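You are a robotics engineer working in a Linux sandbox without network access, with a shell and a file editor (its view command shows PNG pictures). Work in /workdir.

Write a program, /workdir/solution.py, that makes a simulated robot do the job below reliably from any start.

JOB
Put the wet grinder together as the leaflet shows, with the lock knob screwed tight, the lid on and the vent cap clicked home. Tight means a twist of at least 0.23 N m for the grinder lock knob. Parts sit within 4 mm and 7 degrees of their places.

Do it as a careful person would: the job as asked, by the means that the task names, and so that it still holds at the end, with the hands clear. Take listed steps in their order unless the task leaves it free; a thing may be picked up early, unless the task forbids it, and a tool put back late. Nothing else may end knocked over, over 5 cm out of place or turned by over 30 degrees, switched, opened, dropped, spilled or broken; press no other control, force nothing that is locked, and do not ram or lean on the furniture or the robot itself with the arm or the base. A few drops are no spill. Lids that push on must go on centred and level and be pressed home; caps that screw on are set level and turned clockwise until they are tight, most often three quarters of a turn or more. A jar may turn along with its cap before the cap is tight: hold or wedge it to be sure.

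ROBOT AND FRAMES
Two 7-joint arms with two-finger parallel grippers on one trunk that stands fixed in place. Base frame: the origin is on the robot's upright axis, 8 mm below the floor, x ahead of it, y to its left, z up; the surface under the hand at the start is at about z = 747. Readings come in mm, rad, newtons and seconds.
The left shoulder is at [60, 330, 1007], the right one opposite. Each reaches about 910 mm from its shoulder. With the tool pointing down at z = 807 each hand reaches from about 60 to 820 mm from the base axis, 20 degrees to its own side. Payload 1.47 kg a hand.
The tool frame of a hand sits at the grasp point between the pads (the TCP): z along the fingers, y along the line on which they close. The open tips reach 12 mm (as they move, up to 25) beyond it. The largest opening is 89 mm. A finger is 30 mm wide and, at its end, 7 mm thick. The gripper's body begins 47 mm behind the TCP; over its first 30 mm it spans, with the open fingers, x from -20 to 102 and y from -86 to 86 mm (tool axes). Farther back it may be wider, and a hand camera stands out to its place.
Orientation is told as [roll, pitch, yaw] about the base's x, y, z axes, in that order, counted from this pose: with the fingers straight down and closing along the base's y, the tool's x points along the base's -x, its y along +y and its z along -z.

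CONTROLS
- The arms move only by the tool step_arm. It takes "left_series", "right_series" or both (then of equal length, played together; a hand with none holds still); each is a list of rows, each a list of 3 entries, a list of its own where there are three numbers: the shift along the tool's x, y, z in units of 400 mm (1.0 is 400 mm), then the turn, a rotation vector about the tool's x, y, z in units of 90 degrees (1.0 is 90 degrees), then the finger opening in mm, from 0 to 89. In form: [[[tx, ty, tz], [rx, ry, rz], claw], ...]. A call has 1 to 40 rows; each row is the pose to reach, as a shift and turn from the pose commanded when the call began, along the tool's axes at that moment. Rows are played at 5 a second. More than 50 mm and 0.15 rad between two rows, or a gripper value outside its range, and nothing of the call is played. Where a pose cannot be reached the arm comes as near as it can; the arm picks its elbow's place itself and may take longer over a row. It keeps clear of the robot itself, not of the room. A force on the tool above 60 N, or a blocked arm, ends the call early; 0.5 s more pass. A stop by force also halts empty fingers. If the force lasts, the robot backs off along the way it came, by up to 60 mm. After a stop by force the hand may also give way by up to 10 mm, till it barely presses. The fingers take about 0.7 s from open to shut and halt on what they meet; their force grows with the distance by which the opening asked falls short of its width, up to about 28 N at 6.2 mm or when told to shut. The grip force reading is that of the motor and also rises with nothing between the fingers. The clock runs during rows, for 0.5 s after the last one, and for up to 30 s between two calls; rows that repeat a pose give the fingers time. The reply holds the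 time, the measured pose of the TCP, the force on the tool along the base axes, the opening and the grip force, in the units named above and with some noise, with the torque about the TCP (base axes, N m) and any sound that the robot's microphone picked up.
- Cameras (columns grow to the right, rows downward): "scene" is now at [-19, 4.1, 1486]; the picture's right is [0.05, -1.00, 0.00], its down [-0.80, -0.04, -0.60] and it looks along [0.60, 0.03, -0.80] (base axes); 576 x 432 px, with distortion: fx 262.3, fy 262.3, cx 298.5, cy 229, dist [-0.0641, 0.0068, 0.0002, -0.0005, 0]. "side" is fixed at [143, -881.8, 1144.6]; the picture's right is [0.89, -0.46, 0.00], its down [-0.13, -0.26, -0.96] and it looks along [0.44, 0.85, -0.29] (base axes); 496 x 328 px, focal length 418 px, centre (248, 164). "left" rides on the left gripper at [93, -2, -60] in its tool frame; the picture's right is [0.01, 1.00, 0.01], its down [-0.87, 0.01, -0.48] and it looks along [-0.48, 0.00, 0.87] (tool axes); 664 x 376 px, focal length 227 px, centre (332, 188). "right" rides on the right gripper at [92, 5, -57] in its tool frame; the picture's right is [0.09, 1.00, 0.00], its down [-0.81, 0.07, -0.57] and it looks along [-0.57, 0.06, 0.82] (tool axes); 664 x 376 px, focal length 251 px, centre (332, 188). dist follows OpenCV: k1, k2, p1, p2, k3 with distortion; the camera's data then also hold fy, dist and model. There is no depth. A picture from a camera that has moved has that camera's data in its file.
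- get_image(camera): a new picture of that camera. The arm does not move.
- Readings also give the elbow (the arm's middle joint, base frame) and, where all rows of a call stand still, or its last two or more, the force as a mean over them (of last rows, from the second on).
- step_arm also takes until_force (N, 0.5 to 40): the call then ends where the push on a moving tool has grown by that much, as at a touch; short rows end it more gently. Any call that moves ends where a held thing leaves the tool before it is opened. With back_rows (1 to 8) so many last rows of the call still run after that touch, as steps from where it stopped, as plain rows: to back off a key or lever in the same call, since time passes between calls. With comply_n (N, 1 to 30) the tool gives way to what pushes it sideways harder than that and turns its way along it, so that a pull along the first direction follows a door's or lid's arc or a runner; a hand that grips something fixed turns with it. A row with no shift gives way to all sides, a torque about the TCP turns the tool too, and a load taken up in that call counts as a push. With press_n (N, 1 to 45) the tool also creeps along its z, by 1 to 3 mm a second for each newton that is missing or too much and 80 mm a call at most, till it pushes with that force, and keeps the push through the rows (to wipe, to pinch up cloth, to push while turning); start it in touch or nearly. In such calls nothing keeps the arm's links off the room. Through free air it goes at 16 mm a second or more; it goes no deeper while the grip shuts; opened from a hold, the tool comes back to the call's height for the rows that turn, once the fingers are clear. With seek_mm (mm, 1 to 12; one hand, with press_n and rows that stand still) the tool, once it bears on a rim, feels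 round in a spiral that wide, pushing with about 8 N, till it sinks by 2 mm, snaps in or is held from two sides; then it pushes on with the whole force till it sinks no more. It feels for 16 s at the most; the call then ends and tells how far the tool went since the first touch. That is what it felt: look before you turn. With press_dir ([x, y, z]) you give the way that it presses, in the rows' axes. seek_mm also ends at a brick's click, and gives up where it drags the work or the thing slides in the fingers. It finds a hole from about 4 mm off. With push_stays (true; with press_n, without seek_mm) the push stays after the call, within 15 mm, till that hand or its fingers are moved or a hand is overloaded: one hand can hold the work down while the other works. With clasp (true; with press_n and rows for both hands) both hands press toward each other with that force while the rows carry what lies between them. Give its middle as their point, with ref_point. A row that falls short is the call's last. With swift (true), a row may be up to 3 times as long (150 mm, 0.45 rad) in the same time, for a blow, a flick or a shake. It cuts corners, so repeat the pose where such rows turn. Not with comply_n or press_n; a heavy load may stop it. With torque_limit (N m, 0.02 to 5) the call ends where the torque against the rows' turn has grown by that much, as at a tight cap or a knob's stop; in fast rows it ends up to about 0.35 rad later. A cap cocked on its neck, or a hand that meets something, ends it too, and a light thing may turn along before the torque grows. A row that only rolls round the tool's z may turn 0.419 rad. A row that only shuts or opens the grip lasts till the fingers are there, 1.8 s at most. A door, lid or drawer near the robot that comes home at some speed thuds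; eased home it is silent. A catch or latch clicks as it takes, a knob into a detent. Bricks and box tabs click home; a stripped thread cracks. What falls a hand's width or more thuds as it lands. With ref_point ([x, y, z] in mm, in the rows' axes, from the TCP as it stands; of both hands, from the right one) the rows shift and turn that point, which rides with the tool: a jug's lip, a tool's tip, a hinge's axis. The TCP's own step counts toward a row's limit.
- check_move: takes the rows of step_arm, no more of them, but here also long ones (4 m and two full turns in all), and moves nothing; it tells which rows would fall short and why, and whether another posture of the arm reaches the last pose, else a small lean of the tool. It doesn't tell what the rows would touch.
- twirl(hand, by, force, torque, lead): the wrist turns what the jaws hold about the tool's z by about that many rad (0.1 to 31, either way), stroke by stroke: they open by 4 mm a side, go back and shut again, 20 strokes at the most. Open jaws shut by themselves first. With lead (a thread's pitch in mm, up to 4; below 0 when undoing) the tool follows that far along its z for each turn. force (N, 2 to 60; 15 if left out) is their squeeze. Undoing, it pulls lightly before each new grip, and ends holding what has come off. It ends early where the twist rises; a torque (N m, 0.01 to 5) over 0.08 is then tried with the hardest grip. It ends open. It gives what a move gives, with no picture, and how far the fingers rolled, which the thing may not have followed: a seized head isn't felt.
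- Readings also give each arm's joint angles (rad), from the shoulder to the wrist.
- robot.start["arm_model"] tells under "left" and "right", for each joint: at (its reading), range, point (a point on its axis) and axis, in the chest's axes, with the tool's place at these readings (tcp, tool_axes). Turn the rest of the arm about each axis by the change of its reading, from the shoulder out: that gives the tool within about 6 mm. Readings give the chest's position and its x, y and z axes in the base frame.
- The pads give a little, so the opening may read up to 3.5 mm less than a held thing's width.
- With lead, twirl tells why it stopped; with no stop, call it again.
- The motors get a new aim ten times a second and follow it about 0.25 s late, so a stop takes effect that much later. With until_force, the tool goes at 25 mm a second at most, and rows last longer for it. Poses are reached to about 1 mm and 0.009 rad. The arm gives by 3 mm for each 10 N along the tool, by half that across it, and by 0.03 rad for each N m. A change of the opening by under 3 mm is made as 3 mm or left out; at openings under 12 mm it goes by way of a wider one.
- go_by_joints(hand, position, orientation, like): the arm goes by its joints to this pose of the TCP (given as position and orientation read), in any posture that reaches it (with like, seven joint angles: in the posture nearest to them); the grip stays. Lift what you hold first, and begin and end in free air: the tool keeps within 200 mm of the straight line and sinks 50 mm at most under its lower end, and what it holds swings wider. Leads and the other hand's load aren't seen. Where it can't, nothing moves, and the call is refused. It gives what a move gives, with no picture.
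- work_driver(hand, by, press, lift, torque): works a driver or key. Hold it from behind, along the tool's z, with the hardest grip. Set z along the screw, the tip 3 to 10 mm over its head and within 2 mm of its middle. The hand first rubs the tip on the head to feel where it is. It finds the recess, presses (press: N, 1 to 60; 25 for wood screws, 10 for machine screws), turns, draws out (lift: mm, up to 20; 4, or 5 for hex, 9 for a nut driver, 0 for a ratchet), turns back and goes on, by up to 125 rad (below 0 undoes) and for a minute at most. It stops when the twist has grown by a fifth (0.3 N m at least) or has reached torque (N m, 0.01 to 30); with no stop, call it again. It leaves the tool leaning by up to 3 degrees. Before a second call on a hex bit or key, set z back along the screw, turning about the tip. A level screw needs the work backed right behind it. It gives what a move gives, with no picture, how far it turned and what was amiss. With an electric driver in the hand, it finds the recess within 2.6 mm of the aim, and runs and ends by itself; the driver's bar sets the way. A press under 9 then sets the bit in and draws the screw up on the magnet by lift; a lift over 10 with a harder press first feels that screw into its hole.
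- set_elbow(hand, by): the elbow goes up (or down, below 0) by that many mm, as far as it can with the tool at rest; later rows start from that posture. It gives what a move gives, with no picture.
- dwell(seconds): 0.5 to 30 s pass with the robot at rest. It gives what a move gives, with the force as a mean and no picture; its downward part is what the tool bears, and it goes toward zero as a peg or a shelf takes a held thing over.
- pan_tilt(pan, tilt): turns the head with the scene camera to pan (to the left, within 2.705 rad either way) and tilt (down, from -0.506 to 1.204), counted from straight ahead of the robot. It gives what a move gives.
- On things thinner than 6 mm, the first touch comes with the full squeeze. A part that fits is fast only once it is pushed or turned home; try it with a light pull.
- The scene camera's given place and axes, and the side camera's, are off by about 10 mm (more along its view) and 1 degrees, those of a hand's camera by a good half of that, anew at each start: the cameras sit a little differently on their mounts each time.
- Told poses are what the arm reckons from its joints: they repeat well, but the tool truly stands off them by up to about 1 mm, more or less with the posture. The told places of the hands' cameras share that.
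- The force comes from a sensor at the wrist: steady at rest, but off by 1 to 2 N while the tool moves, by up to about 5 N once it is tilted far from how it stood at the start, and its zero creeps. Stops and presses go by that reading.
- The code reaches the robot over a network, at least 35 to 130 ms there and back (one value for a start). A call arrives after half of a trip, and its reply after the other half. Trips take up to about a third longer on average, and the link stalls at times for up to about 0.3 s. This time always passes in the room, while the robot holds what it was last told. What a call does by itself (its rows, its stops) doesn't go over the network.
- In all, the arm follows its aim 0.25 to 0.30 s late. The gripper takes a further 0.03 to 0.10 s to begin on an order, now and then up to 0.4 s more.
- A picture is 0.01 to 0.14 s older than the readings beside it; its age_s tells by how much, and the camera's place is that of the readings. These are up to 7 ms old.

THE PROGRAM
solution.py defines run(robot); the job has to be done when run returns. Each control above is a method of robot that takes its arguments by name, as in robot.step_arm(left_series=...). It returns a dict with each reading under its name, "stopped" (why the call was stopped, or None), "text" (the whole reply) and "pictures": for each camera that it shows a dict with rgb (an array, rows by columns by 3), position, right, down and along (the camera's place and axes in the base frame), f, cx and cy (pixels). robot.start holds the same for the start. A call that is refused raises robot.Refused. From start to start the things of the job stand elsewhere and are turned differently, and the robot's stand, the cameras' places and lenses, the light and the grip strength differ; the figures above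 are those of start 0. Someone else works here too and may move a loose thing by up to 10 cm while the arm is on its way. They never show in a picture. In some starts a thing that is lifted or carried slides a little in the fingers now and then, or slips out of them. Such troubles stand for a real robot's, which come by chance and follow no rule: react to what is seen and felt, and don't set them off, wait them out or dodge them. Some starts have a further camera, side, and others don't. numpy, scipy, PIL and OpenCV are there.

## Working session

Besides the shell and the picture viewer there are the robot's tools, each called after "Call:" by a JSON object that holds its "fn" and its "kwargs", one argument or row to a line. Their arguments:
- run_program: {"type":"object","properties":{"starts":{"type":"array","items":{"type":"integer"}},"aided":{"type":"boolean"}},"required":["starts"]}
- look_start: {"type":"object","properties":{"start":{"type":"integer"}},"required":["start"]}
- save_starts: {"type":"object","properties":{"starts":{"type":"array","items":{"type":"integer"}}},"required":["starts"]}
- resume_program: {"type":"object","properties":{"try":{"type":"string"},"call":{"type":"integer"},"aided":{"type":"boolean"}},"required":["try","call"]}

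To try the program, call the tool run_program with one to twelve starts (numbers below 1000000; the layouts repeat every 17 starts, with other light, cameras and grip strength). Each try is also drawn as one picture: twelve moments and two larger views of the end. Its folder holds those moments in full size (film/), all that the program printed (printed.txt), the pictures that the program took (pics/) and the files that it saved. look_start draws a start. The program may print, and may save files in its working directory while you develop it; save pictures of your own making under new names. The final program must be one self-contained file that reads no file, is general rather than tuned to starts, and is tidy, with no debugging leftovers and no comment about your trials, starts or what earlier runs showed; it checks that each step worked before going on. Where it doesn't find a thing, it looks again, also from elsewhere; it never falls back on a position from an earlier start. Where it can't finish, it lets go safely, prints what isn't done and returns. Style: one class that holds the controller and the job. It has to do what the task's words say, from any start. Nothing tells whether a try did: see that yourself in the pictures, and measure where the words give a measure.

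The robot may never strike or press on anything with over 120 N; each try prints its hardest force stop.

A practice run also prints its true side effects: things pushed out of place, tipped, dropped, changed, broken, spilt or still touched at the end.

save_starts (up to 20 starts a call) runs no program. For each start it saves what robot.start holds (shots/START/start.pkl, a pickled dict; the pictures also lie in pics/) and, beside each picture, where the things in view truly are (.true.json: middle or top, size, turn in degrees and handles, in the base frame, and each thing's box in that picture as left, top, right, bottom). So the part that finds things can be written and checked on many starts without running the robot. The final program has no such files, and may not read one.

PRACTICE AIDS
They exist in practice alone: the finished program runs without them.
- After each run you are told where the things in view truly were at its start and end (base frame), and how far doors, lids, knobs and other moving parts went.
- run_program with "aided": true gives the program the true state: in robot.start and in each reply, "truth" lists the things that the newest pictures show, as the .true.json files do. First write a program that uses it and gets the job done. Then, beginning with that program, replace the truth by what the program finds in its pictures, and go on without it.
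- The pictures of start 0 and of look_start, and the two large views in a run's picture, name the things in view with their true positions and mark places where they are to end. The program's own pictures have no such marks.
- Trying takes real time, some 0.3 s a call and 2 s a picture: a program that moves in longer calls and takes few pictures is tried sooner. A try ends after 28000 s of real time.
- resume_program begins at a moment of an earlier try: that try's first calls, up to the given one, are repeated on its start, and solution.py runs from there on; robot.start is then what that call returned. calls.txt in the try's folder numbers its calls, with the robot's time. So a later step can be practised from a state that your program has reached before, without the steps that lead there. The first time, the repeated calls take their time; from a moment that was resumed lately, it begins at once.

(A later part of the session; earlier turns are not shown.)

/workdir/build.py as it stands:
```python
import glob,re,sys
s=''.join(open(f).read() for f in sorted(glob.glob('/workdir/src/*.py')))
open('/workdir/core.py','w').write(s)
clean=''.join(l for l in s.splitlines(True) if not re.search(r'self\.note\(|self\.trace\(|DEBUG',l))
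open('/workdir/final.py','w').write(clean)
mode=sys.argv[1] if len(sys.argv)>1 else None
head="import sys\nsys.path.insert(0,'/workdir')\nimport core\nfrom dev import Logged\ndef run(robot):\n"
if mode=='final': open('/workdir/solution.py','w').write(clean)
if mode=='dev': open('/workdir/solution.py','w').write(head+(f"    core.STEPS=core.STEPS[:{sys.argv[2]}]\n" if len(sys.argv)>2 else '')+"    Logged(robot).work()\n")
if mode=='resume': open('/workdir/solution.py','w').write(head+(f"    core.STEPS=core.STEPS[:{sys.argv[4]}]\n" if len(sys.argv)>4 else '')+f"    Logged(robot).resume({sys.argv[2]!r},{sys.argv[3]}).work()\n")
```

```bash
cd /workdir && wc -l src/*.py fake.py dev.py build.py && cat src/a_geometry.py
```

```text
  296 src/a_geometry.py
  388 src/b_vision.py
  243 src/c_arm.py
  199 src/d_sight.py
  415 src/e_job.py
   87 fake.py
   63 dev.py
   10 build.py
 1701 total
"""Puts a wet grinder together with two arms and their hand cameras.

Lengths are in mm, angles in degrees, forces in N, and poses are 4 x 4 matrices.
Sizes of the grinder are nominal: they are multiplied by a scale that is measured.
The grinder's frame has its origin where the shaft's axis meets the work board,
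x away from its front, y away from the motor tower and z up. A part's frame sits
in the middle of its bounding box, with z up as it is mounted.
"""
import itertools
from dataclasses import dataclass
from functools import lru_cache
from types import SimpleNamespace as Record

import cv2
import numpy as np
from scipy.optimize import least_squares
from scipy.spatial.transform import Rotation

HANDS = ("left", "right")
PLAN, UP = np.eye(3)[:2], np.eye(3)[2]
WIDE_OPEN, GENTLE, TIGHT = 89.0, 7.0, 0.42
LENS = np.array([93.0, 0.0, -59.0])
ROUGH_BOARD, CELL, PLAIN = 753.0, 3.0, 0.1

TABLE, DECK, TOWER_TOP, SOCKET_TOP = -11.3, 51.0, 126.0, 134.0
ROUND_TOP, FLATS_TOP, RIM_TOP, SHAFT_TOP = 152.0, 163.0, 172.3, 218.0
SOCKET_Y = -145.5


@dataclass
class Kind:
    """What is known of one kind of part."""

    half: tuple             # half sizes
    seat: float             # height of its middle when it is mounted
    hover: float            # height from which it is lowered
    gates: tuple            # heights at which it enters something
    lean: float             # the best lean of the hand that holds it
    dip: float              # how deep the fingertips reach, from its middle
    slack: float            # how far above its seat it may be let go if it sticks
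    shorts: tuple = (0,)    # heights above its seat from which it slides home by itself
    sway: float = 6         # how far it is twisted to and fro under a push
    period: float = 1       # the turn after which it looks the same
    push: float = GENTLE    # the hardest push while it is held
    spare: float = 14       # how much wider than the part the fingers open
    blur: float = 0         # how much too high it may seem on its seat


KINDS = {
    "seal": Kind((16.9, 16.9, 5.65), 56.8, 240, (223.6, 168.6), 52, -4.0, 95, shorts=(0, 70), sway=10, push=22),
    "coupling": Kind((23.5, 23.5, 8.5), 71.0, 243, (226.5, 171.5), 38, -6.5, 75, shorts=(0, 12, 24, 36, 48, 60), period=30),
    "drum": Kind((88.4, 88.4, 46.1), 125.3, 280, (264.1, 209.1), 32, -8.0, 30, sway=4),
    "bush": Kind((20.7, 20.7, 5.65), 104.0, 240, (223.6, 155.0), 35, -4.0, 48, shorts=(14, 21, 28, 36, 45)),
    "holder": Kind((27.7, 27.7, 27.3), 136.9, 262, (245.3, 200.0, 176.0, 145.0), 30, 0.0, 5, sway=3, period=180),
    "stone": Kind((27.2, 31.0, 31.0), 129.2, 218, (171.5,), 5, -9.0, 12, shorts=(0, 6), sway=2, period=360),
    "wiper": Kind((30.0, 5.65, 31.5), 132.6, 219, (184.0,), 15, 8.0, 25, shorts=(0, 6, 12, 18, 24), sway=2, period=360, spare=8),
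    "keeper": Kind((27.2, 27.2, 5.2), 169.2, 240, (223.2,), 30, -3.7, 35),
    "spring": Kind((8.5, 8.5, 10.35), 184.7, 245, (228.4,), 28, -7.0, 20, blur=9),
    "collar": Kind((13.1, 13.1, 5.2), 200.3, 240, (223.2,), 26, -3.7, 10),
    "knob": Kind((16.9, 16.9, 12.2), 217.3, 247, (230.2,), 28, -8.0, 9, sway=0, period=45),
    "lid": Kind((91.0, 91.0, 21.6), 185.0, 262, (222.0, 190.0), 32, 9.0, 2.5, sway=4, push=10),
    "vent": Kind((23.5, 23.5, 7.5), 137.2, 160, (141.5,), 15, -3.0, 3, sway=0, push=22),
}

# The leaflet's steps: a part, and its side of the holder as an angle.
STEPS = (("seal", 0), ("coupling", 0), ("drum", 0), ("bush", 0), ("holder", 0), ("stone", 90), ("stone", -90), ("wiper", 0),
         ("wiper", 180), ("keeper", 0), ("spring", 0), ("collar", 0), ("knob", 0), ("vent", 0), ("lid", 0))
FASTENED = ("knob", "vent")
SEARCH_ORDER = ("drum", "wiper", "wiper", "keeper", "bush", "seal", "lid", "holder", "stone", "stone",
                "coupling", "vent", "knob", "collar", "spring")

# How far a fit may move a part: shifts, turns and scale.
LEVEL, TILTED = (5, 5, 0, 0, 0, 8, 0), (5, 5, 1.5, 5, 5, 8, 0)
DEBUG = []


def first(items):
    return items[0]


def pose(rotation=np.eye(3), position=(0, 0, 0)):
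    matrix = np.eye(4)
    matrix[:3, :3], matrix[:3, 3] = rotation, position
    return matrix


def shift(x=0.0, y=0.0, z=0.0):
    return pose(position=(x, y, z))


def turn(axis, angle):
    return pose(Rotation.from_euler(axis, angle, degrees=True).as_matrix())


def about(axis, angle):
    """A turn about an upright axis."""
    return shift(*axis[:2]) @ turn("z", angle) @ shift(*-axis[:2])


def inverse(frame):
    return pose(frame[:3, :3].T, -frame[:3, :3].T @ frame[:3, 3])


def poses_between(start, goal, shares):
    """Poses on the straight way from one pose to another."""
    step = inverse(start) @ goal
    twist = Rotation.from_matrix(step[:3, :3]).as_rotvec()
    return np.array([start @ pose(Rotation.from_rotvec(twist * k).as_matrix(), step[:3, 3] * k) for k in shares])


def apply(frames, points):
    """Points of one frame, or of each of a stack of frames, in the outer frame."""
    return points @ np.swapaxes(frames[..., :3, :3], -1, -2) + frames[..., None, :3, 3]


def unit(vectors):
    return vectors / np.maximum(np.linalg.norm(vectors, axis=-1, keepdims=True), 1e-9)


def angle_between(a, b):
    return np.degrees(np.arccos(np.clip(unit(a) @ unit(b), -1, 1)))


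def distance(a, b):
    return np.linalg.norm(a[:3, 3] - b[:3, 3])


def aside(a, b):
    """The level distance between two poses."""
    return np.linalg.norm(a[:2, 3] - b[:2, 3])


def heading(frame):
    return np.degrees(np.arctan2(frame[1, 0], frame[0, 0]))


def attitude(azimuth, lean):
    """A hand that points down, its camera toward the azimuth and its wrist leaning back."""
    return turn("z", azimuth) @ turn("y", -lean) @ turn("x", 180)


def circle(radius, z, count):
    angles = (np.arange(count) + 0.5) * 2 * np.pi / count
    return np.c_[radius * np.cos(angles), radius * np.sin(angles), np.full(count, z)]


def box_points(low, high, spacing):
    axes = [np.linspace(a, b, int(np.ceil(abs(b - a) / spacing)) + 1) for a, b in zip(low, high)]
    grid = np.stack(np.meshgrid(*axes), -1).reshape(-1, 3)
    return grid[(np.isclose(grid, low) | np.isclose(grid, high)).any(1)]


def tip_reach(opening):
    """How far the fingertips stand beyond the tool's origin."""
    return np.sqrt(54.9 ** 2 - (opening / 2 - 9) ** 2) - 29.9


def finger_pieces(opening):
    """Points on the convex pieces of both fingers, in the tool's frame."""
    y, z = opening / 2, tip_reach(opening)
    knuckle = np.array([0, y + 51 - opening * 0.11, z - 66 - opening * 0.18])
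    link = np.linspace((0, y + 15, z - 43), knuckle, 9)
    pieces = [box_points((-15, y, z - 50), (15, y + 7, z), 5.1),
              box_points((-8, y + 7, z - 38), (8, y + 13, z - 13), 6.3),
              box_points((-15, y + 8, z - 56), (15, y + 18, z - 38), 7.6),
              np.vstack([link + (10, 0, 0), link, link - (10, 0, 0)])]
    return pieces + [piece * (1, -1, 1) for piece in pieces]


@lru_cache(maxsize=None)
def hand_points(opening):
    """Points on the skin of a hand with its camera, in the tool's frame."""
    body = box_points((-1, -52, -150), (1, 52, -45), 8)
    body = np.vstack([body * (k, 1, 1) for k in (1, 0.6, 0.2)])
    body = body[(abs(body[:, 0]) == 1) | (body[:, 2] == -45) | (abs(body[:, 1]) == 52)]
    taper = (-45 - body[:, 2]) / 105
    body[:, 0] *= np.where(body[:, 0] > 0, 30 + 8 * taper, 20 + 18 * taper)
    camera = apply(shift(93, 0, -78) @ turn("y", -32), box_points((-19, -20, -17), (19, 20, 17), 8))
    strut = np.vstack([np.linspace((38, k, -113), (82, k, -86), 9) for k in (-7, 0, 7)])
    back = box_points((-58, -17, -118), (-30, 17, -80), 8)
    palm = box_points((-20, -20, -45), (30, 20, -45), 4)
    return np.vstack([*finger_pieces(opening), body, palm, camera, strut, back]).astype(np.float32)


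def prism(frame, half_x, half_y, top, corner=0.0, wall=None):
    """An upright obstacle with a rounded rectangle as its plan, hollow if it has a wall."""
    angle = np.radians(heading(frame))
    axes = np.array([[np.cos(angle), -np.sin(angle)], [np.sin(angle), np.cos(angle)]])
    return Record(middle=frame[:2, 3].copy(), axes=axes, half=np.array([half_x, half_y]),
                  top=top, corner=corner, wall=wall)


def gaps(points, solids, most=60.0):
    """Each point's distance from the nearest solid, negative inside it."""
    flat = points.reshape(-1, 3)
    result = np.full(len(flat), most)
    for solid in solids:
        near = np.flatnonzero(flat[:, 2] < solid.top + most)
        plan = abs((flat[near, :2] - solid.middle) @ solid.axes) - solid.half
        close = np.maximum(plan[:, 0], plan[:, 1]) < most
        near, (u, v) = near[close], plan[close].T + solid.corner
        side = np.hypot(np.maximum(u, 0), np.maximum(v, 0)) + np.minimum(np.maximum(u, v), 0) - solid.corner
        if solid.wall:
            side = abs(side + solid.wall / 2) - solid.wall / 2
        above = flat[near, 2] - solid.top
        gap = np.hypot(np.maximum(side, 0), np.maximum(above, 0)) + np.minimum(np.maximum(side, above), 0)
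        result[near] = np.minimum(result[near], gap)
    return result.reshape(points.shape[:-1])


def forward(arm, joints):
    """Tool poses, joint points and joint axes for rows of joint angles."""
    count = len(joints)
    rotation, offset = np.tile(np.eye(3), (count, 1, 1)), np.zeros((count, 3))
    points, axes = [], []
    for point, axis, angles in zip(arm.points, arm.axes, (joints - arm.at).T):
        points.append(rotation @ point + offset)
        axes.append(rotation @ axis)
        cross, angles = np.cross(np.eye(3), axis), angles[:, None, None]
        rotation = rotation @ (np.eye(3) + np.sin(angles) * cross + (1 - np.cos(angles)) * (cross @ cross))
        offset = points[-1] - rotation @ point
    frames = np.tile(np.eye(4), (count, 1, 1))
    frames[:, :3, :3], frames[:, :3, 3] = rotation, offset
    return frames @ arm.tool, np.stack(points, 1), np.stack(axes, 1)


def postures(arm, goals):
    """Elbow-up joint angles for tool poses, and whether each pose is well within reach."""
    goals = np.reshape(goals, (-1, 4, 4))
    flange = goals[:, :3, 3] - 247 * goals[:, :3, 2] - arm.points[0]
    bearing = np.arctan2(flange[:, 1], flange[:, 0])
    roll = (bearing - np.arctan2(goals[:, 0, 1], -goals[:, 1, 1]) + np.pi) % (2 * np.pi) - np.pi
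    joints = np.tile([0, 0, 0, 1.9, 0, 0.9, 0], (len(goals), 1))
    joints[:, [0, 6]] = np.sign(arm.axes[0, 2]) * np.c_[bearing, roll]
    low, high = arm.limits[:, 0] + (0.2, 0.2, 0.2, 0.45, 0.2, 0.2, 0.2), arm.limits[:, 1] - 0.2
    relax = np.array([0.04, 0, 0.4, 0, 0.12, 0, 0.03])
    for step in range(34):
        frames, points, axes = forward(arm, joints)
        twist = Rotation.from_matrix(goals[:, :3, :3] @ frames[:, :3, :3].transpose(0, 2, 1))
        error = np.c_[(goals[:, :3, 3] - frames[:, :3, 3]) / 300, twist.as_rotvec()]
        columns = np.concatenate([np.cross(axes, frames[:, None, :3, 3] - points) / 300, axes], 2)
        jacobian = columns.transpose(0, 2, 1)
        drift = -relax * joints * (step < 24)
        wanted = error[..., None] - jacobian @ drift[..., None]
        change = drift + (columns @ np.linalg.solve(jacobian @ columns + 0.002 * np.eye(6), wanted))[..., 0]
        joints = np.clip(joints + change / np.maximum(1, abs(change).max(1, keepdims=True) / 0.4), low, high)
    return joints, np.linalg.norm(error, axis=1) < 0.002


def symmetries(kind):
    """The turns that leave a part as it was."""
    if kind == "wiper":
        return np.array([pose()])
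    if kind == "holder":
        return np.array([pose(), turn("z", 180)])
    if kind == "stone":
        return np.array([turn("x", angle) for angle in range(-180, 180, 6)])
    return np.array([turn("z", angle) for angle in range(-180, 180, 15)])


def grasps(kind, scale):
    """Ways to hold a part: the tool's pose in the part's frame, the width and a cost."""
    spec = KINDS[kind]
    width = {"drum": 22.0, "lid": 51.0}.get(kind, 2 * spec.half[1]) * scale
    sides = {"holder": ((0, 0), (90, 0)),
             "stone": ((0, -2), (0, 5), (180, -6), (180, -14)),
             "wiper": ((0, -4), (0, -14), (180, -6), (180, -16))}.get(kind, ((0, 0),))
    leans = sorted({spec.lean, *range(-30, 65, 5)})
    rise = min(5.0, 0.22 * (spec.half[2] - spec.dip))
    found = []
    for (azimuth, along), lean in itertools.product(sides, leans):
        sign = 1 if lean >= 0 else -1
        behind = sign * min(15.0, rise / max(np.tan(np.radians(abs(lean))), 1e-6))
        corner = shift(along * scale, 0, spec.dip * scale) @ turn("z", azimuth) @ shift(-behind)
        tool = corner @ attitude(0, lean) @ shift(sign * 15, 0, -tip_reach(width))
        found.append(Record(tool=tool, width=width, lean=lean, side=azimuth,
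                            cost=((lean - spec.lean) / 15) ** 2 + abs(along + 4) / 20))
    return found


def mismatch(kind, a, b):
    """How far two poses of a part differ, counting a degree as half a millimetre."""
    axes = {"stone": [0], "wiper": [0, 2], "holder": [0, 2]}.get(kind, [2])
    return max(distance(a, b), *(angle_between(a[:3, k], b[:3, k]) / 2 for k in axes))


def unspun(kind, frame, earlier):
    """A pose of a round part without its spin against an earlier pose."""
    if kind in ("holder", "wiper"):
        return frame
    axis = 0 if kind == "stone" else 2
    return pose(Rotation.align_vectors(frame[:3, axis], earlier[:3, axis])[0].as_matrix() @ earlier[:3, :3], frame[:3, 3])


class Setback(Exception):
    """A step did not work."""
```

```bash
cd /workdir && cat src/c_arm.py
```

```text
class Assembler:
    """The controller of the two arms, and the job."""

    def __init__(self, robot):
        self.robot = robot
        self.state = dict(robot.start)
        self.arms = {hand: self.read_arm(hand) for hand in HANDS}
        self.scale = 1.03
        self.base = None
        self.parts = []
        self.heard = ""

    # Readings and plain moves

    def read_arm(self, hand):
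        model, chest = self.state["arm_model"][hand], np.array(self.state["chest position"])
        axes = Rotation.from_matrix(np.array(model["tool_axes"]).T).as_matrix()
        side = 1 if hand == "left" else -1
        return Record(name=hand, at=np.array(model["at"]), limits=np.array(model["range"]),
                      points=model["point"] + chest, axes=unit(np.array(model["axis"])),
                      tool=pose(axes, model["tcp"] + chest), aim=self.tool(hand), claw=WIDE_OPEN,
                      rest=shift(330, side * 500, 1090) @ attitude(side * 30, 20), side=side,
                      held=None, hold=None, bias=np.zeros(3), lens=None)

    def tool(self, hand):
        angles = Rotation.from_euler("xyz", self.state[hand + "_orientation"])
        return pose(angles.as_matrix() @ np.diag([-1.0, 1.0, -1.0]), self.state[hand + "_position"])

    def reading(self, arm, name):
        return np.array(self.state[f"{arm.name}_{name}"], float)

    def call(self, control, **arguments):
        try:
            reply = getattr(self.robot, control)(**arguments)
        except self.robot.Refused as refusal:
            raise Setback(f"the robot refused a move ({refusal})") from refusal
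        self.state.update(reply)
        self.heard += str(reply.get("heard", ""))
        return reply

    def check_load(self, arm):
        if arm.held and self.reading(arm, "opening") < arm.width - 6:
            part, arm.held = arm.held, None
            part.pose = self.tool(arm.name) @ arm.hold
            raise Setback(f"the {part.kind} slipped out of the fingers")

    def follow(self, arm, poses, **stops):
        """Plays tool poses as rows. Tells whether they were played to the end."""
        steps = inverse(arm.aim) @ np.array(poses)
        twists = Rotation.from_matrix(steps[:, :3, :3]).as_rotvec(degrees=True)
        rows = [[(way / 400).tolist(), (twist / 90).tolist(), arm.claw] for way, twist in zip(steps[:, :3, 3], twists)]
        reply = self.call("step_arm", **{arm.name + "_series": rows}, **stops)
        played = not reply["stopped"] and "out of reach" not in reply["text"]
        arm.aim = poses[-1] if played else self.tool(arm.name)
        self.check_load(arm)
        return played

    def glide(self, arm, goal, speed=150.0, claw=None, wait=0, **stops):
        """Moves the tool along a straight line. Tells whether it got to its end."""
        arm.claw = arm.claw if claw is None else float(np.clip(claw, 0, WIDE_OPEN))
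        twist = Rotation.from_matrix(arm.aim[:3, :3].T @ goal[:3, :3]).magnitude()
        count = int(np.clip(np.ceil(max(5 * distance(arm.aim, goal) / speed, twist / 0.12)), 1, 40 - wait))
        shares = np.minimum(np.arange(1, count + wait + 1) / count, 1)
        return self.follow(arm, poses_between(arm.aim, goal, shares), **stops)

    def orbit(self, arm, axis, angle, sink=0.0, wait=0, **stops):
        """Turns the tool about an upright axis while it sinks."""
        shares = np.linspace(0, 1, int(np.ceil(abs(angle) / 8 + 0.01)) + 1)[1:]
        poses = [shift(z=-sink * k) @ about(axis, angle * k) @ arm.aim for k in [*shares] + [1] * wait]
        return self.follow(arm, poses, **stops)

    def nudge(self, arm, way, **options):
        return self.glide(arm, shift(*way) @ arm.aim, **options)

    def grip(self, arm, opening):
        self.glide(arm, arm.aim, claw=opening, wait=2)
        return float(self.reading(arm, "opening"))

    def feel(self, arm):
        """The force on the tool at rest."""
        self.glide(arm, arm.aim, wait=1)
        return self.reading(arm, "ft_force")

    # The room

    def place(self, x=0.0, y=0.0, z=0.0):
        """A frame at nominal coordinates of the grinder."""
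        return self.base @ shift(x * self.scale, y * self.scale, z * self.scale)

    def level(self, height):
        return self.base[2, 3] + height * self.scale

    def skin(self, kind):
        """Points on the outside of a part, in its frame."""
        half = np.array(KINDS[kind].half) * self.scale
        if kind in ("wiper", "holder"):
            return box_points(-half, half, 12)
        if kind == "stone":
            rings = [circle(half[1], -half[0], 24), circle(half[1], 15 * self.scale, 24), circle(9, half[0], 8)]
            return apply(turn("y", 90), np.vstack(rings))
        radii = np.arange(half[0], 0, -14)
        return np.vstack([circle(r, z, int(r / 2) + 8) for r in radii for z in (-half[2], half[2])])

    def load(self, arm):
        """Points on what a hand holds, in the tool's frame."""
        return apply(arm.hold, self.skin(arm.held.kind)) if arm.held else None

    def solids(self, without=None):
        """Upright prisms round the table, the grinder, the leaflet and the parts."""
        fixed = [(-81, -35, 900, 1500, TABLE, 0), (-80.2, -37.5, 198, 377, 0, 0),
                 (0, -46.9, 94, 145.5, DECK, 25), (-3, SOCKET_Y, 79, 41, TOWER_TOP, 8),
                 (0, SOCKET_Y, 21.3, 21.3, SOCKET_TOP, 21.3), (0, 0, 7.5, 7.5, FLATS_TOP, 7.5),
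                 (0, 0, 3.8, 3.8, SHAFT_TOP, 3.8), (-161, -130.5, 28, 9, 13, 0), (-161, -84, 28, 9, 13, 0),
                 (-159, 4, 24, 18, 7, 0), (-159, 101, 24, 18, 7, 0),
                 (240, -25, 105, 230, 70, 0), (260, -25, 85, 230, 160, 0), (285, -25, 60, 230, 260, 0)]
        s = self.scale
        found = [prism(self.place(x, y), a * s, b * s, self.level(top), r * s) for x, y, a, b, top, r in fixed]
        for part in self.parts:
            if part is without or part.pose is None or any(arm.held is part for arm in self.arms.values()):
                continue
            points = apply(part.pose, self.skin(part.kind))
            flattest = part.pose[:3, np.argmin(abs(part.pose[2, :3]) + (0, 0.1, 0.1))]
            frame = shift(*part.pose[:3, 3]) @ turn("z", np.degrees(np.arctan2(flattest[1], flattest[0])))
            a, b, _ = abs(apply(inverse(frame), points)).max(0)
            round_plan = part.kind not in ("wiper", "holder", "stone") and abs(part.pose[2, 2]) > 0.7
            wall = 4.0 if part.kind == "drum" and part.pose[2, 2] > 0.99 else None
            found.append(prism(frame, a, b, points[:, 2].max(), min(a, b) if round_plan else 0, wall))
        return found

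    def clearance(self, tools, opening, solids, load=None):
        """How far the hand, with its load, stays from the solids at each of these poses."""
        points = hand_points(round(opening))
        points = points if load is None else np.vstack([points, load])
        return gaps(apply(np.reshape(tools, (-1, 4, 4)), points), solids, 30.0).min(1)

    def link_clearance(self, arm, joints, solids):
        """How far the wrist and the forearm stay from the solids, the arms' feet and the resting arm."""
        tools, points, _ = forward(arm, joints)
        spine = [tools[:, :3, 3] - 190 * tools[:, :3, 2], tools[:, :3, 3] - 250 * tools[:, :3, 2],
                 points[:, 5], (points[:, 5] + points[:, 3]) / 2, points[:, 3]]
        robot = [prism(shift(*each.points[0]), 85, 85, each.points[0, 2] + 60, 85) for each in self.arms.values()]
        robot += [prism(other.rest @ shift(90), 210, 90, 1500, 60) for other in self.arms.values() if other is not arm]
        room = gaps(np.stack(spine, 1), solids, 90.0) - (45, 50, 55, 55, 60)
        own = gaps(np.stack(spine[:3], 1), robot, 90.0) - 55
        return np.minimum(room.min(1), own.min(1))

    def strain(self, arm, tools, solids):
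        """A cost of each tool pose for the arm: infinite where it can't take it."""
        joints, reached = postures(arm, tools)
        cost = (joints ** 2) @ (0, 0, 0.5, 0, 0.15, 0, 0.06) + 4 * np.maximum(0, 1.0 - joints[:, 3]) ** 2
        cost += 10 * np.maximum(0, joints[:, 3] - 2.6) ** 2 + 2 * np.maximum(0, 0.3 - joints[:, 5])
        cost += (np.maximum(0, -arm.side * np.reshape(tools, (-1, 4, 4))[:, 1, 3] - 60) / 100) ** 2
        return np.where(reached & (self.link_clearance(arm, joints, solids) > 10), cost, np.inf)

    def travel(self, arm, goal):
        """Takes the hand through free air to a pose, over whatever stands between."""
        for other in self.arms.values():
            if other is not arm and distance(other.aim, other.rest) > 30 and goal is not arm.rest:
                self.travel(other, other.rest)
        solids = self.solids()
        load = self.load(arm)
        stops = [arm.aim, goal, arm.rest]
        for end, height in itertools.product((arm.aim, goal), (110, 170, 230, 290, 350)):
            if self.level(height) > end[2, 3] + 10:
                stops.append(shift(z=self.level(height) - end[2, 3]) @ end)
        for y, height in itertools.product((40, 240), (290, 370)):
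            stops.append(shift(450, arm.side * y, self.level(height)) @ attitude(-arm.side * 15, 30))
        joints, reached = postures(arm, stops)
        joints[0], reached[0] = self.reading(arm, "joint angles"), True
        room = self.clearance(stops, arm.claw, solids, load)

        def upright(a, b):
            return np.allclose(stops[a][:2], stops[b][:2])

        def roomy(a, b, tools):
            from_ends = [room[k] - 2 + 0.15 * np.linalg.norm((tools - stops[k])[:, :3, 3], axis=1) for k in (a, b)]
            return (self.clearance(tools, arm.claw, solids, load) >= np.minimum(np.min(from_ends, 0), 22)).all()

        @lru_cache(maxsize=None)
        def free(a, b):
            path = np.linspace(joints[a], joints[b], 8 + int(distance(stops[a], stops[b]) / 15
                                                              + 6 * abs(joints[a] - joints[b]).max()))
            tools = forward(arm, path)[0]
            spots = tools[:, :3, 3]
            straight = np.linspace(spots[0], spots[-1], len(spots))
            return (np.linalg.norm(spots - straight, axis=1).max() < 150
                    and spots[:, 2].min() > straight[:, 2].min() - 35
                    and self.link_clearance(arm, path, solids).min() > 0 and (upright(a, b) or roomy(a, b, tools)))

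        def length(route):
            return sum(0.6 + abs(joints[a] - joints[b]).max() + distance(stops[a], stops[b]) / 200
                       for a, b in itertools.pairwise(route))

        between = [k for k in range(2, len(stops)) if reached[k] and room[k] > 22]
        routes = [(0, *middle, 1) for count in range(4) for middle in itertools.permutations(between, count)]
        route = next((r for r in sorted(routes, key=length) if all(free(*leg) for leg in itertools.pairwise(r))), None)
        if route is None or not reached[1]:
            raise Setback(f"the {arm.name} hand has no free way")
        for a, b in itertools.pairwise(route):
            line = poses_between(stops[a], stops[b], np.linspace(0, 1, 40))
            if not upright(a, b) and self.swing(arm, stops[b], joints[b]):
                continue
            if not ((upright(a, b) or roomy(a, b, line)) and self.glide(arm, stops[b])):
                raise Setback(f"the {arm.name} hand can't follow its way")

    def rise(self, arm):
        """Draws the hand straight up until it is in free air."""
        heights = np.arange(0, 260, 10)
        room = self.clearance([shift(z=height) @ arm.aim for height in heights], arm.claw, self.solids(), self.load(arm))
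        if room[0] < 24:
            self.nudge(arm, heights[np.argmax(room >= 24)] * UP, speed=70)

    def swing(self, arm, goal, joints):
        """Takes the arm to a pose by its joints. Tells whether the robot found a way."""
        angles = Rotation.from_matrix(goal[:3, :3] @ np.diag([-1.0, 1.0, -1.0])).as_euler("xyz")
        try:
            reply = self.call("go_by_joints", hand=arm.name, position=goal[:3, 3].tolist(),
                              orientation=angles.tolist(), like=joints.tolist())
        except Setback:
            return False
        arm.aim = self.tool(arm.name) if reply["stopped"] else goal
        self.check_load(arm)
        if reply["stopped"]:
            raise Setback(f"the {arm.name} hand was stopped on its way")
        return True

    def viewpoint(self, arm, target, reach, swing, tilt):
        """A free tool pose that shows a target from about so far, so far round and so far from above."""
        bearing = np.degrees(np.arctan2(*(target - arm.points[0])[1::-1]))
        tools, costs = [], []
        for farther, around, flatter in itertools.product((0, 40, 90, 150), range(-90, 91, 15), (-20, -10, 0, 10, 20, 30)):
            frame = attitude(bearing + swing + around, 22 + tilt + flatter)
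            offset = apply(frame, LENS + (reach + farther) * apply(turn("y", -22), UP)[0])[0]
            tools.append(shift(*target - offset) @ frame)
            costs.append(farther / 30 + abs(around) / 20 + abs(flatter) / 8)
        tools, solids = np.array(tools), self.solids()
        costs = costs + self.strain(arm, tools, solids) / 2
        for k in np.argsort(costs)[:np.isfinite(costs).sum()]:
            if self.clearance(tools[k], WIDE_OPEN, solids, self.load(arm))[0] > 25:
                return tools[k]
        raise Setback(f"the {arm.name} hand has no place to look from")
```

```bash
cd /workdir && cat src/e_job.py
```

```text
    # Choosing a grasp

    def part(self, kind):
        return next(part for part in self.parts if part.kind == kind)

    def seat(self, kind, slot=0):
        """The pose of a mounted part; slot is the side of the holder, as an angle."""
        height = KINDS[kind].seat
        if kind in ("stone", "wiper"):
            radius = {"stone": 46.5, "wiper": 48.4}[kind] * self.scale
            holder = self.part("holder").pose
            return shift(*holder[:2, 3], self.level(height)) @ turn("z", heading(holder) + slot + 90) @ shift(-radius)
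        return self.place(y=SOCKET_Y if kind == "vent" else 0, z=height) @ turn("z", 90)

    def options(self, arm, part, frame, holds, rise):
        """For each hold the tool poses that it allows with the part at a frame, and what they cost the arm."""
        solids = self.solids(without=part)
        tools = frame @ symmetries(part.kind) @ np.array([hold.tool for hold in holds])[:, None]
        costs = np.where(tools[..., 2, 2] < -0.35, 0, np.inf)
        for height in (0, rise):
            some = np.isfinite(costs)
            if some.any():
                costs[some] = np.maximum(costs[some], self.strain(arm, shift(z=height) @ tools[some], solids))
        for hand, missed in part.misses:
            costs += (hand == arm.name) * (0.5 + 3 * (np.einsum("...ij,ij", tools[..., :3, :3], missed[:3, :3]) > 2.9))
        return [Record(tools=poses, costs=cost, width=hold.width, solids=solids) for poses, cost, hold in zip(tools, costs, holds)]

    def cheapest(self, option, spare, shorts=(0,), bound=np.inf):
        """The best of an option's tool poses that leaves the hand room: its cost, the pose, and the height short of it."""
        best, opening = Record(cost=np.inf), min(option.width + spare, WIDE_OPEN)
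        for k in np.argsort(option.costs):
            if option.costs[k] >= min(bound, best.cost):
                break
            raised = np.array([shift(z=short) for short in shorts]) @ option.tools[k]
            room = self.clearance(raised, opening, option.solids[2:])
            ground = np.minimum(*(self.clearance(raised, width, option.solids[:2]) for width in (option.width, opening)))
            costs = option.costs[k] + 3 * np.array(shorts) / max(*shorts, 1) + np.maximum(0, 8 - room) ** 2 / 15
            costs[(room < 1.5) | (ground < 0)] = np.inf
            if costs.min() < best.cost:
                best = Record(cost=costs.min(), tool=option.tools[k], short=shorts[costs.argmin()])
        return best

    def plan(self, part, source, target, mounting=True, like=None):
        """The best arm and hold to take a part from one pose to another, or None.

        With like, an earlier plan, only its arm and holds from its side are considered.
        """
        spec = KINDS[part.kind]
        rise, shorts = ((spec.hover - spec.seat) * self.scale, spec.shorts) if mounting else (50, (0,))
        holds = [hold for hold in grasps(part.kind, self.scale) if not like or hold.side == like.hold.side]
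        choices = [(hold.cost + takes.costs.min() + gives.costs.min(), arm, hold, takes, gives)
                   for arm in ([like.arm] if like else self.arms.values())
                   for hold, takes, gives in zip(holds, self.options(arm, part, source, holds, 50),
                                                 self.options(arm, part, target, holds, rise))]
        best, bound = None, np.inf
        for least, arm, hold, takes, gives in sorted(choices, key=first):
            if least >= bound:
                break
            take = self.cheapest(takes, spec.spare, bound=bound - hold.cost - gives.costs.min())
            if take.cost < np.inf:
                give = self.cheapest(gives, 6, shorts, bound - hold.cost - take.cost)
                if hold.cost + take.cost + give.cost < bound:
                    bound = hold.cost + take.cost + give.cost
                    best = Record(cost=bound, arm=arm, hold=hold, take=take, give=give, target=target)
        return best

    def stopover(self, part, seat):
        """A plan that stands a part on a free spot of the board, from where it can be mounted."""
        spots = [self.place(x, y, KINDS[part.kind].half[2]) for x in range(-245, -130, 22) for y in range(-360, 300, 22)]
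        places = np.array([spot[:3, 3] for spot in spots])
        room = gaps(np.c_[places[:, :2], np.full(len(spots), self.level(2))], self.solids(without=part)[2:], 90.0)
        merit = room - 0.1 * np.hypot(places[:, 0] - 430, 0.3 * (places[:, 1] - part.pose[1, 3]))
        for _ in range(4):
            k, found = merit.argmax(), []
            merit[np.linalg.norm(places - places[k], axis=1) < 90] = -np.inf
            for yaw in range(0, 360, 45):
                first = self.plan(part, part.pose, spots[k] @ turn("z", yaw), mounting=False)
                second = first and self.plan(part, first.target, seat, like=first)
                if second:
                    found.append((first.cost + second.cost, yaw, first))
            if found:
                return min(found)[2]
        raise Setback(f"no hold takes the {part.kind} to its place")

    # Feeling the way down

    def press(self, arm, goal, limit, axis, sway):
        """Pushes down to the height of a pose with a limited force. Tells how far the tool sank.

        The tool gives way sideways and sways about an upright axis, which takes the friction off.
        """
        top = height = self.tool(arm.name)[2, 3]
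        aside, depth, stalls, self.heard = arm.aim[:2, 3] - goal[:2, 3], 2.0, 0, ""
        for count in range(40):
            middle = shift(*aside, height - depth - goal[2, 3]) @ goal
            angles = sway * np.array([0.5, 1, 0.3, -0.3, -1, -0.5, 0]) if sway and count else [0, 0]
            self.follow(arm, [about(axis, angle) @ middle for angle in angles])
            force = self.reading(arm, "ft_force") - arm.bias
            sunk, height = height - self.tool(arm.name)[2, 3], self.tool(arm.name)[2, 3]
            stalls = stalls + 1 if (force[2] > 0.85 * limit or depth == 23) and sunk < 0.4 else 0
            if height < goal[2, 3] + 0.5 or stalls == 2 or "snap" in self.heard or (force[2] < 1.2 and top - height > 1.5):
                break
            aside = np.clip(aside + np.clip(force[:2] / 8, -1, 1), -4, 4)
            depth = min(depth + min(3 + force[2] / 8, (limit - force[2]) / 1.8), 23,
                        height - goal[2, 3] + 1 + min(force[2], limit) / 1.5)
        self.glide(arm, pose(goal[:3, :3], self.tool(arm.name)[:3, 3]), speed=40)
        return top - height

    def search(self, arm, goal):
        """Taps round the spot where the held part is stuck until it sinks. Tells whether it did."""
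        stuck = arm.aim
        for x, y, _ in np.vstack([circle(1.0, 0, 6), circle(2.0, 0, 10)]):
            self.glide(arm, shift(x, y, 1.5) @ stuck, speed=10, until_force=6)
            depth = max(goal[2, 3], stuck[2, 3] - 3)
            self.glide(arm, pose(goal[:3, :3], (*arm.aim[:2, 3], depth)), speed=6, until_force=3)
            if self.tool(arm.name)[2, 3] < stuck[2, 3] - 1.3:
                return True
        self.glide(arm, shift(z=1) @ stuck, speed=10, until_force=6)
        return False

    def lower(self, arm, final, short):
        """Lowers the held part, slowly near its gates, to the tool's final pose or so far short of it.

        Tells whether it got far enough to be let go.
        """
        spec, seat = KINDS[arm.held.kind], final[2, 3]
        gates = [seat + (gate - spec.seat) * self.scale for gate in (*spec.gates, spec.seat)]
        goal = shift(z=short or -8) @ final
        for _ in range(40):
            height = arm.aim[2, 3]
            if height < goal[2, 3] + 0.5:
                return True
            near = [gate - 4 for gate in gates if gate - 3.5 < height <= gate + 3.5]
            end = max([goal[2, 3]] + (near or [gate + 3 for gate in gates if gate + 3.5 < height]))
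            if self.glide(arm, pose(goal[:3, :3], (*arm.aim[:2, 3], end)), speed=7 if near else 25, until_force=3):
                continue
            if arm.aim[2, 3] < seat + min(spec.slack, 8) and spec.push <= GENTLE:
                return True
            sunk = self.press(arm, goal, spec.push, (goal @ arm.hold)[:3, 3], spec.sway)
            if arm.aim[2, 3] < seat + (spec.slack if sunk < 1 else min(spec.slack, 8)):
                return True
            if sunk < 1 and not self.search(arm, goal):
                break
        return False

    # Handling

    def seize(self, arm, part, hold):
        """Shuts the fingers on a part."""
        if abs(self.grip(arm, hold.width - 10) - hold.width + 1) > 4.5:
            raise Setback(f"the fingers missed the {part.kind}")
        arm.held, arm.hold, arm.width = part, inverse(hold.tool), hold.width
        arm.source = arm.aim @ arm.hold

    def lift(self, arm):
        self.nudge(arm, 14 * UP, speed=35)
        self.nudge(arm, 40 * UP, speed=100)
        self.note(arm, arm.held, "lifted")

    def release(self, arm):
        """Opens the fingers a little and draws the hand up."""
        part, arm.held = arm.held, None
        if part:
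            part.pose = self.tool(arm.name) @ arm.hold
        self.grip(arm, self.reading(arm, "opening") + 7)
        self.nudge(arm, 20 * UP, speed=25, until_force=6)
        self.rise(arm)

    def set_down(self, arm, frame):
        """Stands the held part at a pose on the board or the table."""
        tool = frame @ inverse(arm.hold)
        self.travel(arm, shift(z=45) @ tool)
        if self.glide(arm, shift(z=10) @ tool, speed=25, until_force=3):
            self.glide(arm, shift(z=-8) @ tool, speed=8, until_force=2.5)

    def reach_down(self, arm, part, take):
        """Lowers the open fingers round a part."""
        if not self.glide(arm, shift(z=4) @ take, speed=25, until_force=3):
            raise Setback(f"the fingers met something at the {part.kind}")
        if not self.glide(arm, take, speed=10, until_force=3):
            self.nudge(arm, UP)

    def pick(self, part, planner):
        """Picks a part up by the plan that a planner makes for the pose it is last seen in."""
        for _ in range(4):
            plan, planned = planner(), part.pose
            arm, grasp = plan.arm, inverse(planned) @ plan.take.tool
            part.tried = [(arm.name, plan.take.tool), (arm.name, plan.give.tool)]
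            opening = plan.hold.width + KINDS[part.kind].spare
            self.glide(arm, arm.aim, claw=max(opening, 60))
            self.travel(arm, shift(z=50) @ plan.take.tool)
            self.sight(part, self.picture(arm))
            if mismatch(part.kind, planned, part.pose) < 3:
                self.glide(arm, shift(z=25) @ unspun(part.kind, part.pose, planned) @ grasp, speed=80, claw=opening, wait=1)
                self.sight(part, self.picture(arm))
            if mismatch(part.kind, planned, part.pose) < 3:
                self.reach_down(arm, part, unspun(part.kind, part.pose, planned) @ grasp)
                self.seize(arm, part, plan.hold)
                self.lift(arm)
                return plan
            self.rise(arm)
        raise Setback(f"the {part.kind} does not stay in one place")

    def fetch(self, part, seat):
        """Gets a part into a hand in a hold that suits its seat, changing the hold on the board if need be."""
        plan = self.pick(part, lambda: self.plan(part, part.pose, seat) or self.stopover(part, seat))
        if plan.target is seat:
            return plan
        arm = plan.arm
        self.set_down(arm, plan.give.tool @ arm.hold)
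        arm.held, part.pose = None, plan.target
        onward = self.plan(part, part.pose, seat, like=plan)
        self.grip(arm, plan.hold.width + 4)
        self.glide(arm, onward.take.tool, speed=30, wait=1)
        self.note(arm, part, "pivoted")
        self.seize(arm, part, onward.hold)
        self.lift(arm)
        return onward

    def carry(self, plan, slot):
        """Takes the held part over its seat, with a look at both. Gives the tool's pose with the part seated."""
        arm, kind = plan.arm, plan.arm.held.kind
        rise = (KINDS[kind].hover - KINDS[kind].seat) * self.scale
        turned = inverse(plan.target) @ plan.give.tool @ inverse(plan.hold.tool)
        back = -35 * unit(np.cross(UP, plan.give.tool[:3, 1]))
        self.travel(arm, shift(*back[:2], rise + 30) @ plan.give.tool)
        view = self.picture(arm)
        self.sight_held(arm, view)
        if kind != "drum":
            self.sight_base([view], 3)
        if kind in ("stone", "wiper"):
            self.sight(self.part("holder"), view)
        final = self.seat(kind, slot) @ turned @ inverse(arm.hold)
        self.glide(arm, shift(z=rise + 30) @ final)
        self.glide(arm, shift(z=rise) @ final, speed=80, wait=2)
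        arm.bias = self.reading(arm, "ft_force")
        self.note(arm, arm.held, "hover")
        return final

    def put_on(self, part, slot):
        """Fetches a part and lowers it onto its seat. Gives the arm, which still holds it."""
        plan = self.fetch(part, self.seat(part.kind, slot))
        for _ in range(2):
            if self.lower(plan.arm, self.carry(plan, slot), plan.give.short):
                return plan.arm
            self.rise(plan.arm)
        raise Setback(f"the {part.kind} sticks above its place")

    def come_over(self, part, seat, holds, spare, shorts=(0,)):
        """Brings the hand that suits best over a seat. Gives the arm, the hold and its pose at the seat."""
        spec = KINDS[part.kind]
        rise = (spec.hover - spec.seat) * self.scale
        best, bound = None, np.inf
        for arm in self.arms.values():
            for hold, gives in zip(holds, self.options(arm, part, seat, holds, rise)):
                extra = hold.cost + distance(arm.aim, seat) / 500
                give = self.cheapest(gives, spare, shorts, bound - extra)
                if give.cost + extra < bound:
                    best, bound = (arm, hold, give), give.cost + extra
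        if not best:
            raise Setback(f"no hand gets at the {part.kind}")
        arm, hold, give = best
        self.travel(arm, shift(z=rise) @ give.tool)
        self.grip(arm, hold.width + spare)
        arm.bias = self.reading(arm, "ft_force")
        return arm, hold, give

    def work_down(self, part, seat):
        """Takes a new hold of a part that is on its way to its seat and lowers it. Gives the arm."""
        height = part.pose[2, 3] - seat[2, 3]
        shorts = [short for short in KINDS[part.kind].shorts if short <= max(height - 8, 0)]
        arm, hold, give = self.come_over(part, seat, grasps(part.kind, self.scale), 8, shorts)
        self.glide(arm, shift(z=min(height + 25, arm.aim[2, 3] - give.tool[2, 3])) @ give.tool, speed=70)
        self.reach_down(arm, part, shift(z=height + 1) @ give.tool)
        self.seize(arm, part, hold)
        self.lower(arm, give.tool, give.short)
        return arm

    def push_home(self, part, seat, limit):
        """Presses a part onto its seat with the fingertips, and notes how high it stands."""
        top = KINDS[part.kind].half[2] * self.scale
        holds = [Record(tool=shift(z=top) @ attitude(side, lean) @ shift(15, 0, -tip_reach(0)),
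                        width=0, cost=((lean - 20) / 15) ** 2) for lean in range(5, 50, 5) for side in (0, 180)]
        arm, _, give = self.come_over(part, seat, holds, 0)
        if self.glide(arm, shift(z=12) @ give.tool, speed=25, until_force=3):
            self.glide(arm, shift(z=-8) @ give.tool, speed=8, until_force=3)
        self.press(arm, shift(z=-8) @ give.tool, limit, seat[:3, 3], 0)
        part.pose = shift(z=arm.aim[2, 3] - give.tool[2, 3]) @ seat
        self.note(arm, part, f"pushed {arm.aim[2, 3] - give.tool[2, 3]:.1f} {self.heard}")
        self.rise(arm)

    def twist(self, arm, axis):
        """The torque on the tool about an upright axis, in N m."""
        lever = (self.tool(arm.name)[:3, 3] - axis) / 1000
        return self.reading(arm, "torque")[2] + np.cross(lever, self.reading(arm, "ft_force") - arm.bias)[2]

    def strokes(self, arm, knob, axis):
        """The pose from which the hand best turns the knob, and the angle of a stroke: whole lobes of it."""
        angles = np.arange(-150, 151, 10)
        tools = np.array([about(axis, angle) @ shift(z=-6) @ arm.aim for angle in angles])
        solids = self.solids(without=knob)
        bad = ~np.isfinite(self.strain(arm, tools, solids)) | (self.clearance(tools, arm.width + 9, solids[11:14]) < 12)
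        low = max([-160, *angles[bad & (angles < 0)]]) + 35
        high = min([160, *angles[bad & (angles > 0)]]) - 10
        stroke = np.clip(45 * ((high - low) // 45), 45, 135)
        self.note(arm, knob, f"range {low} {high} stroke {stroke}")
        return about(axis, np.clip(stroke / 2, low + stroke, high)) @ arm.aim, stroke

    def screw(self, arm):
        """Turns the knob, which stands on the thread, clockwise stroke by stroke until it is tight.

        The knob drags the holder through its play on the shaft, so a small turn back centres that again.
        """
        knob, axis, hard = arm.held, self.base[:3, 3], 0
        knob.pose, arm.held = self.tool(arm.name) @ arm.hold, None
        start, stroke = self.strokes(arm, knob, axis)
        self.nudge(arm, -2.5 * UP)
        self.orbit(arm, axis, heading(start @ inverse(arm.aim)))
        self.orbit(arm, axis, -stroke, torque_limit=TIGHT)
        self.nudge(arm, 2 * UP)
        for _ in range(int(9 * 360 / stroke)):
            self.glide(arm, arm.aim, claw=arm.width + 9)
            self.orbit(arm, axis, heading(start @ inverse(arm.aim)))
            arm.aim, start = self.tool(arm.name), shift(z=-stroke / 360) @ start
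            self.glide(arm, start, wait=1)
            zero = self.twist(arm, axis)
            if abs(self.grip(arm, 0) - arm.width) > 4:
                raise Setback("the knob came off the thread")
            stopped = not self.orbit(arm, axis, -stroke, stroke / 360, torque_limit=TIGHT)
            twists = [0, self.twist(arm, axis) - zero]
            while stopped and len(twists) < 8 and min(twists[-2:]) < TIGHT:
                self.orbit(arm, axis, -4, wait=2)
                twists.append(self.twist(arm, axis) - zero)
            hard += max(twists) > 0.75 * TIGHT
            if max(twists) > 0.2: self.note(arm, knob, f"twists {np.round(twists, 2)}")
            if min(twists[-2:]) > TIGHT or hard == 3:
                self.orbit(arm, axis, 10, wait=1)
                return
        raise Setback("the knob does not get tight")

    # The job

    def back_off(self):
        """Puts back what a hand holds and draws the hands into free air."""
        for arm in self.arms.values():
            if arm.held:
                self.rise(arm)
                self.set_down(arm, arm.source)
            if self.reading(arm, "opening") > arm.claw + 2:
                self.release(arm)
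            self.rise(arm)

    def advance(self, part, slot):
        """Does the next thing that a part needs. Tells whether it is known to be in place.

        A stone hardly shows against the drum's floor, so for it the height that the hand feels counts.
        """
        seat = self.seat(part.kind, slot)
        if mismatch(part.kind, part.pose, seat) < 3 and part.fast:
            return True
        if part.kind == "vent" and aside(part.pose, seat) < 3:
            self.push_home(part, seat, 38)
            part.fast = "snap" in self.heard
            return False
        arm = self.work_down(part, seat) if aside(part.pose, seat) < 4 else self.put_on(part, slot)
        if part.kind == "knob":
            self.screw(arm)
        part.fast = part.kind != "vent" or "snap" in self.heard
        self.release(arm)
        seat = self.seat(part.kind, slot)
        if part.kind == "stone" and mismatch(part.kind, part.pose, seat) > 3:
            self.push_home(part, seat, GENTLE)
        return part.kind == "stone" and mismatch(part.kind, part.pose, seat) < 3.5

    def mount(self, kind, slot):
        """Works on one step of the leaflet until a look shows that it is done."""
        seat = self.seat(kind, slot)
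        part = max((part for part in self.parts if part.kind == kind and not part.done),
                   key=lambda part: -np.inf if part.pose is None else part.pose[:3, 0] @ seat[:3, 0] + part.pose[1, 3] / 100)
        for attempt in range(10):
            try:
                if attempt or part.pose is None:
                    self.back_off()
                    self.locate(part, slot)
                if self.advance(part, slot):
                    part.pose, part.done = self.seat(kind, slot), True
                    return
            except Setback as setback:
                print(f"Trying again: {setback}.")
                part.misses, part.tried = part.misses + part.tried, []
                self.trace("SETBACK", str(setback))
        raise Setback(f"the {kind} could not be put on")

    def work(self):
        """Does the whole job, and leaves the hands empty and clear whatever comes of it."""
        steps = list(STEPS)
        try:
            self.survey()
            while steps:
                self.mount(*steps[0])
                steps.pop(0)
            print("The grinder is put together.")
        except Setback as setback:
            print(f"Stopped because {setback}. Not done: {', '.join(kind for kind, _ in steps)}.")
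        try:
            self.back_off()
            for arm in self.arms.values():
                self.travel(arm, arm.rest)
        except Setback as setback:
            print(f"The hands stay where they are: {setback}.")


def run(robot):
    Assembler(robot).work()
```

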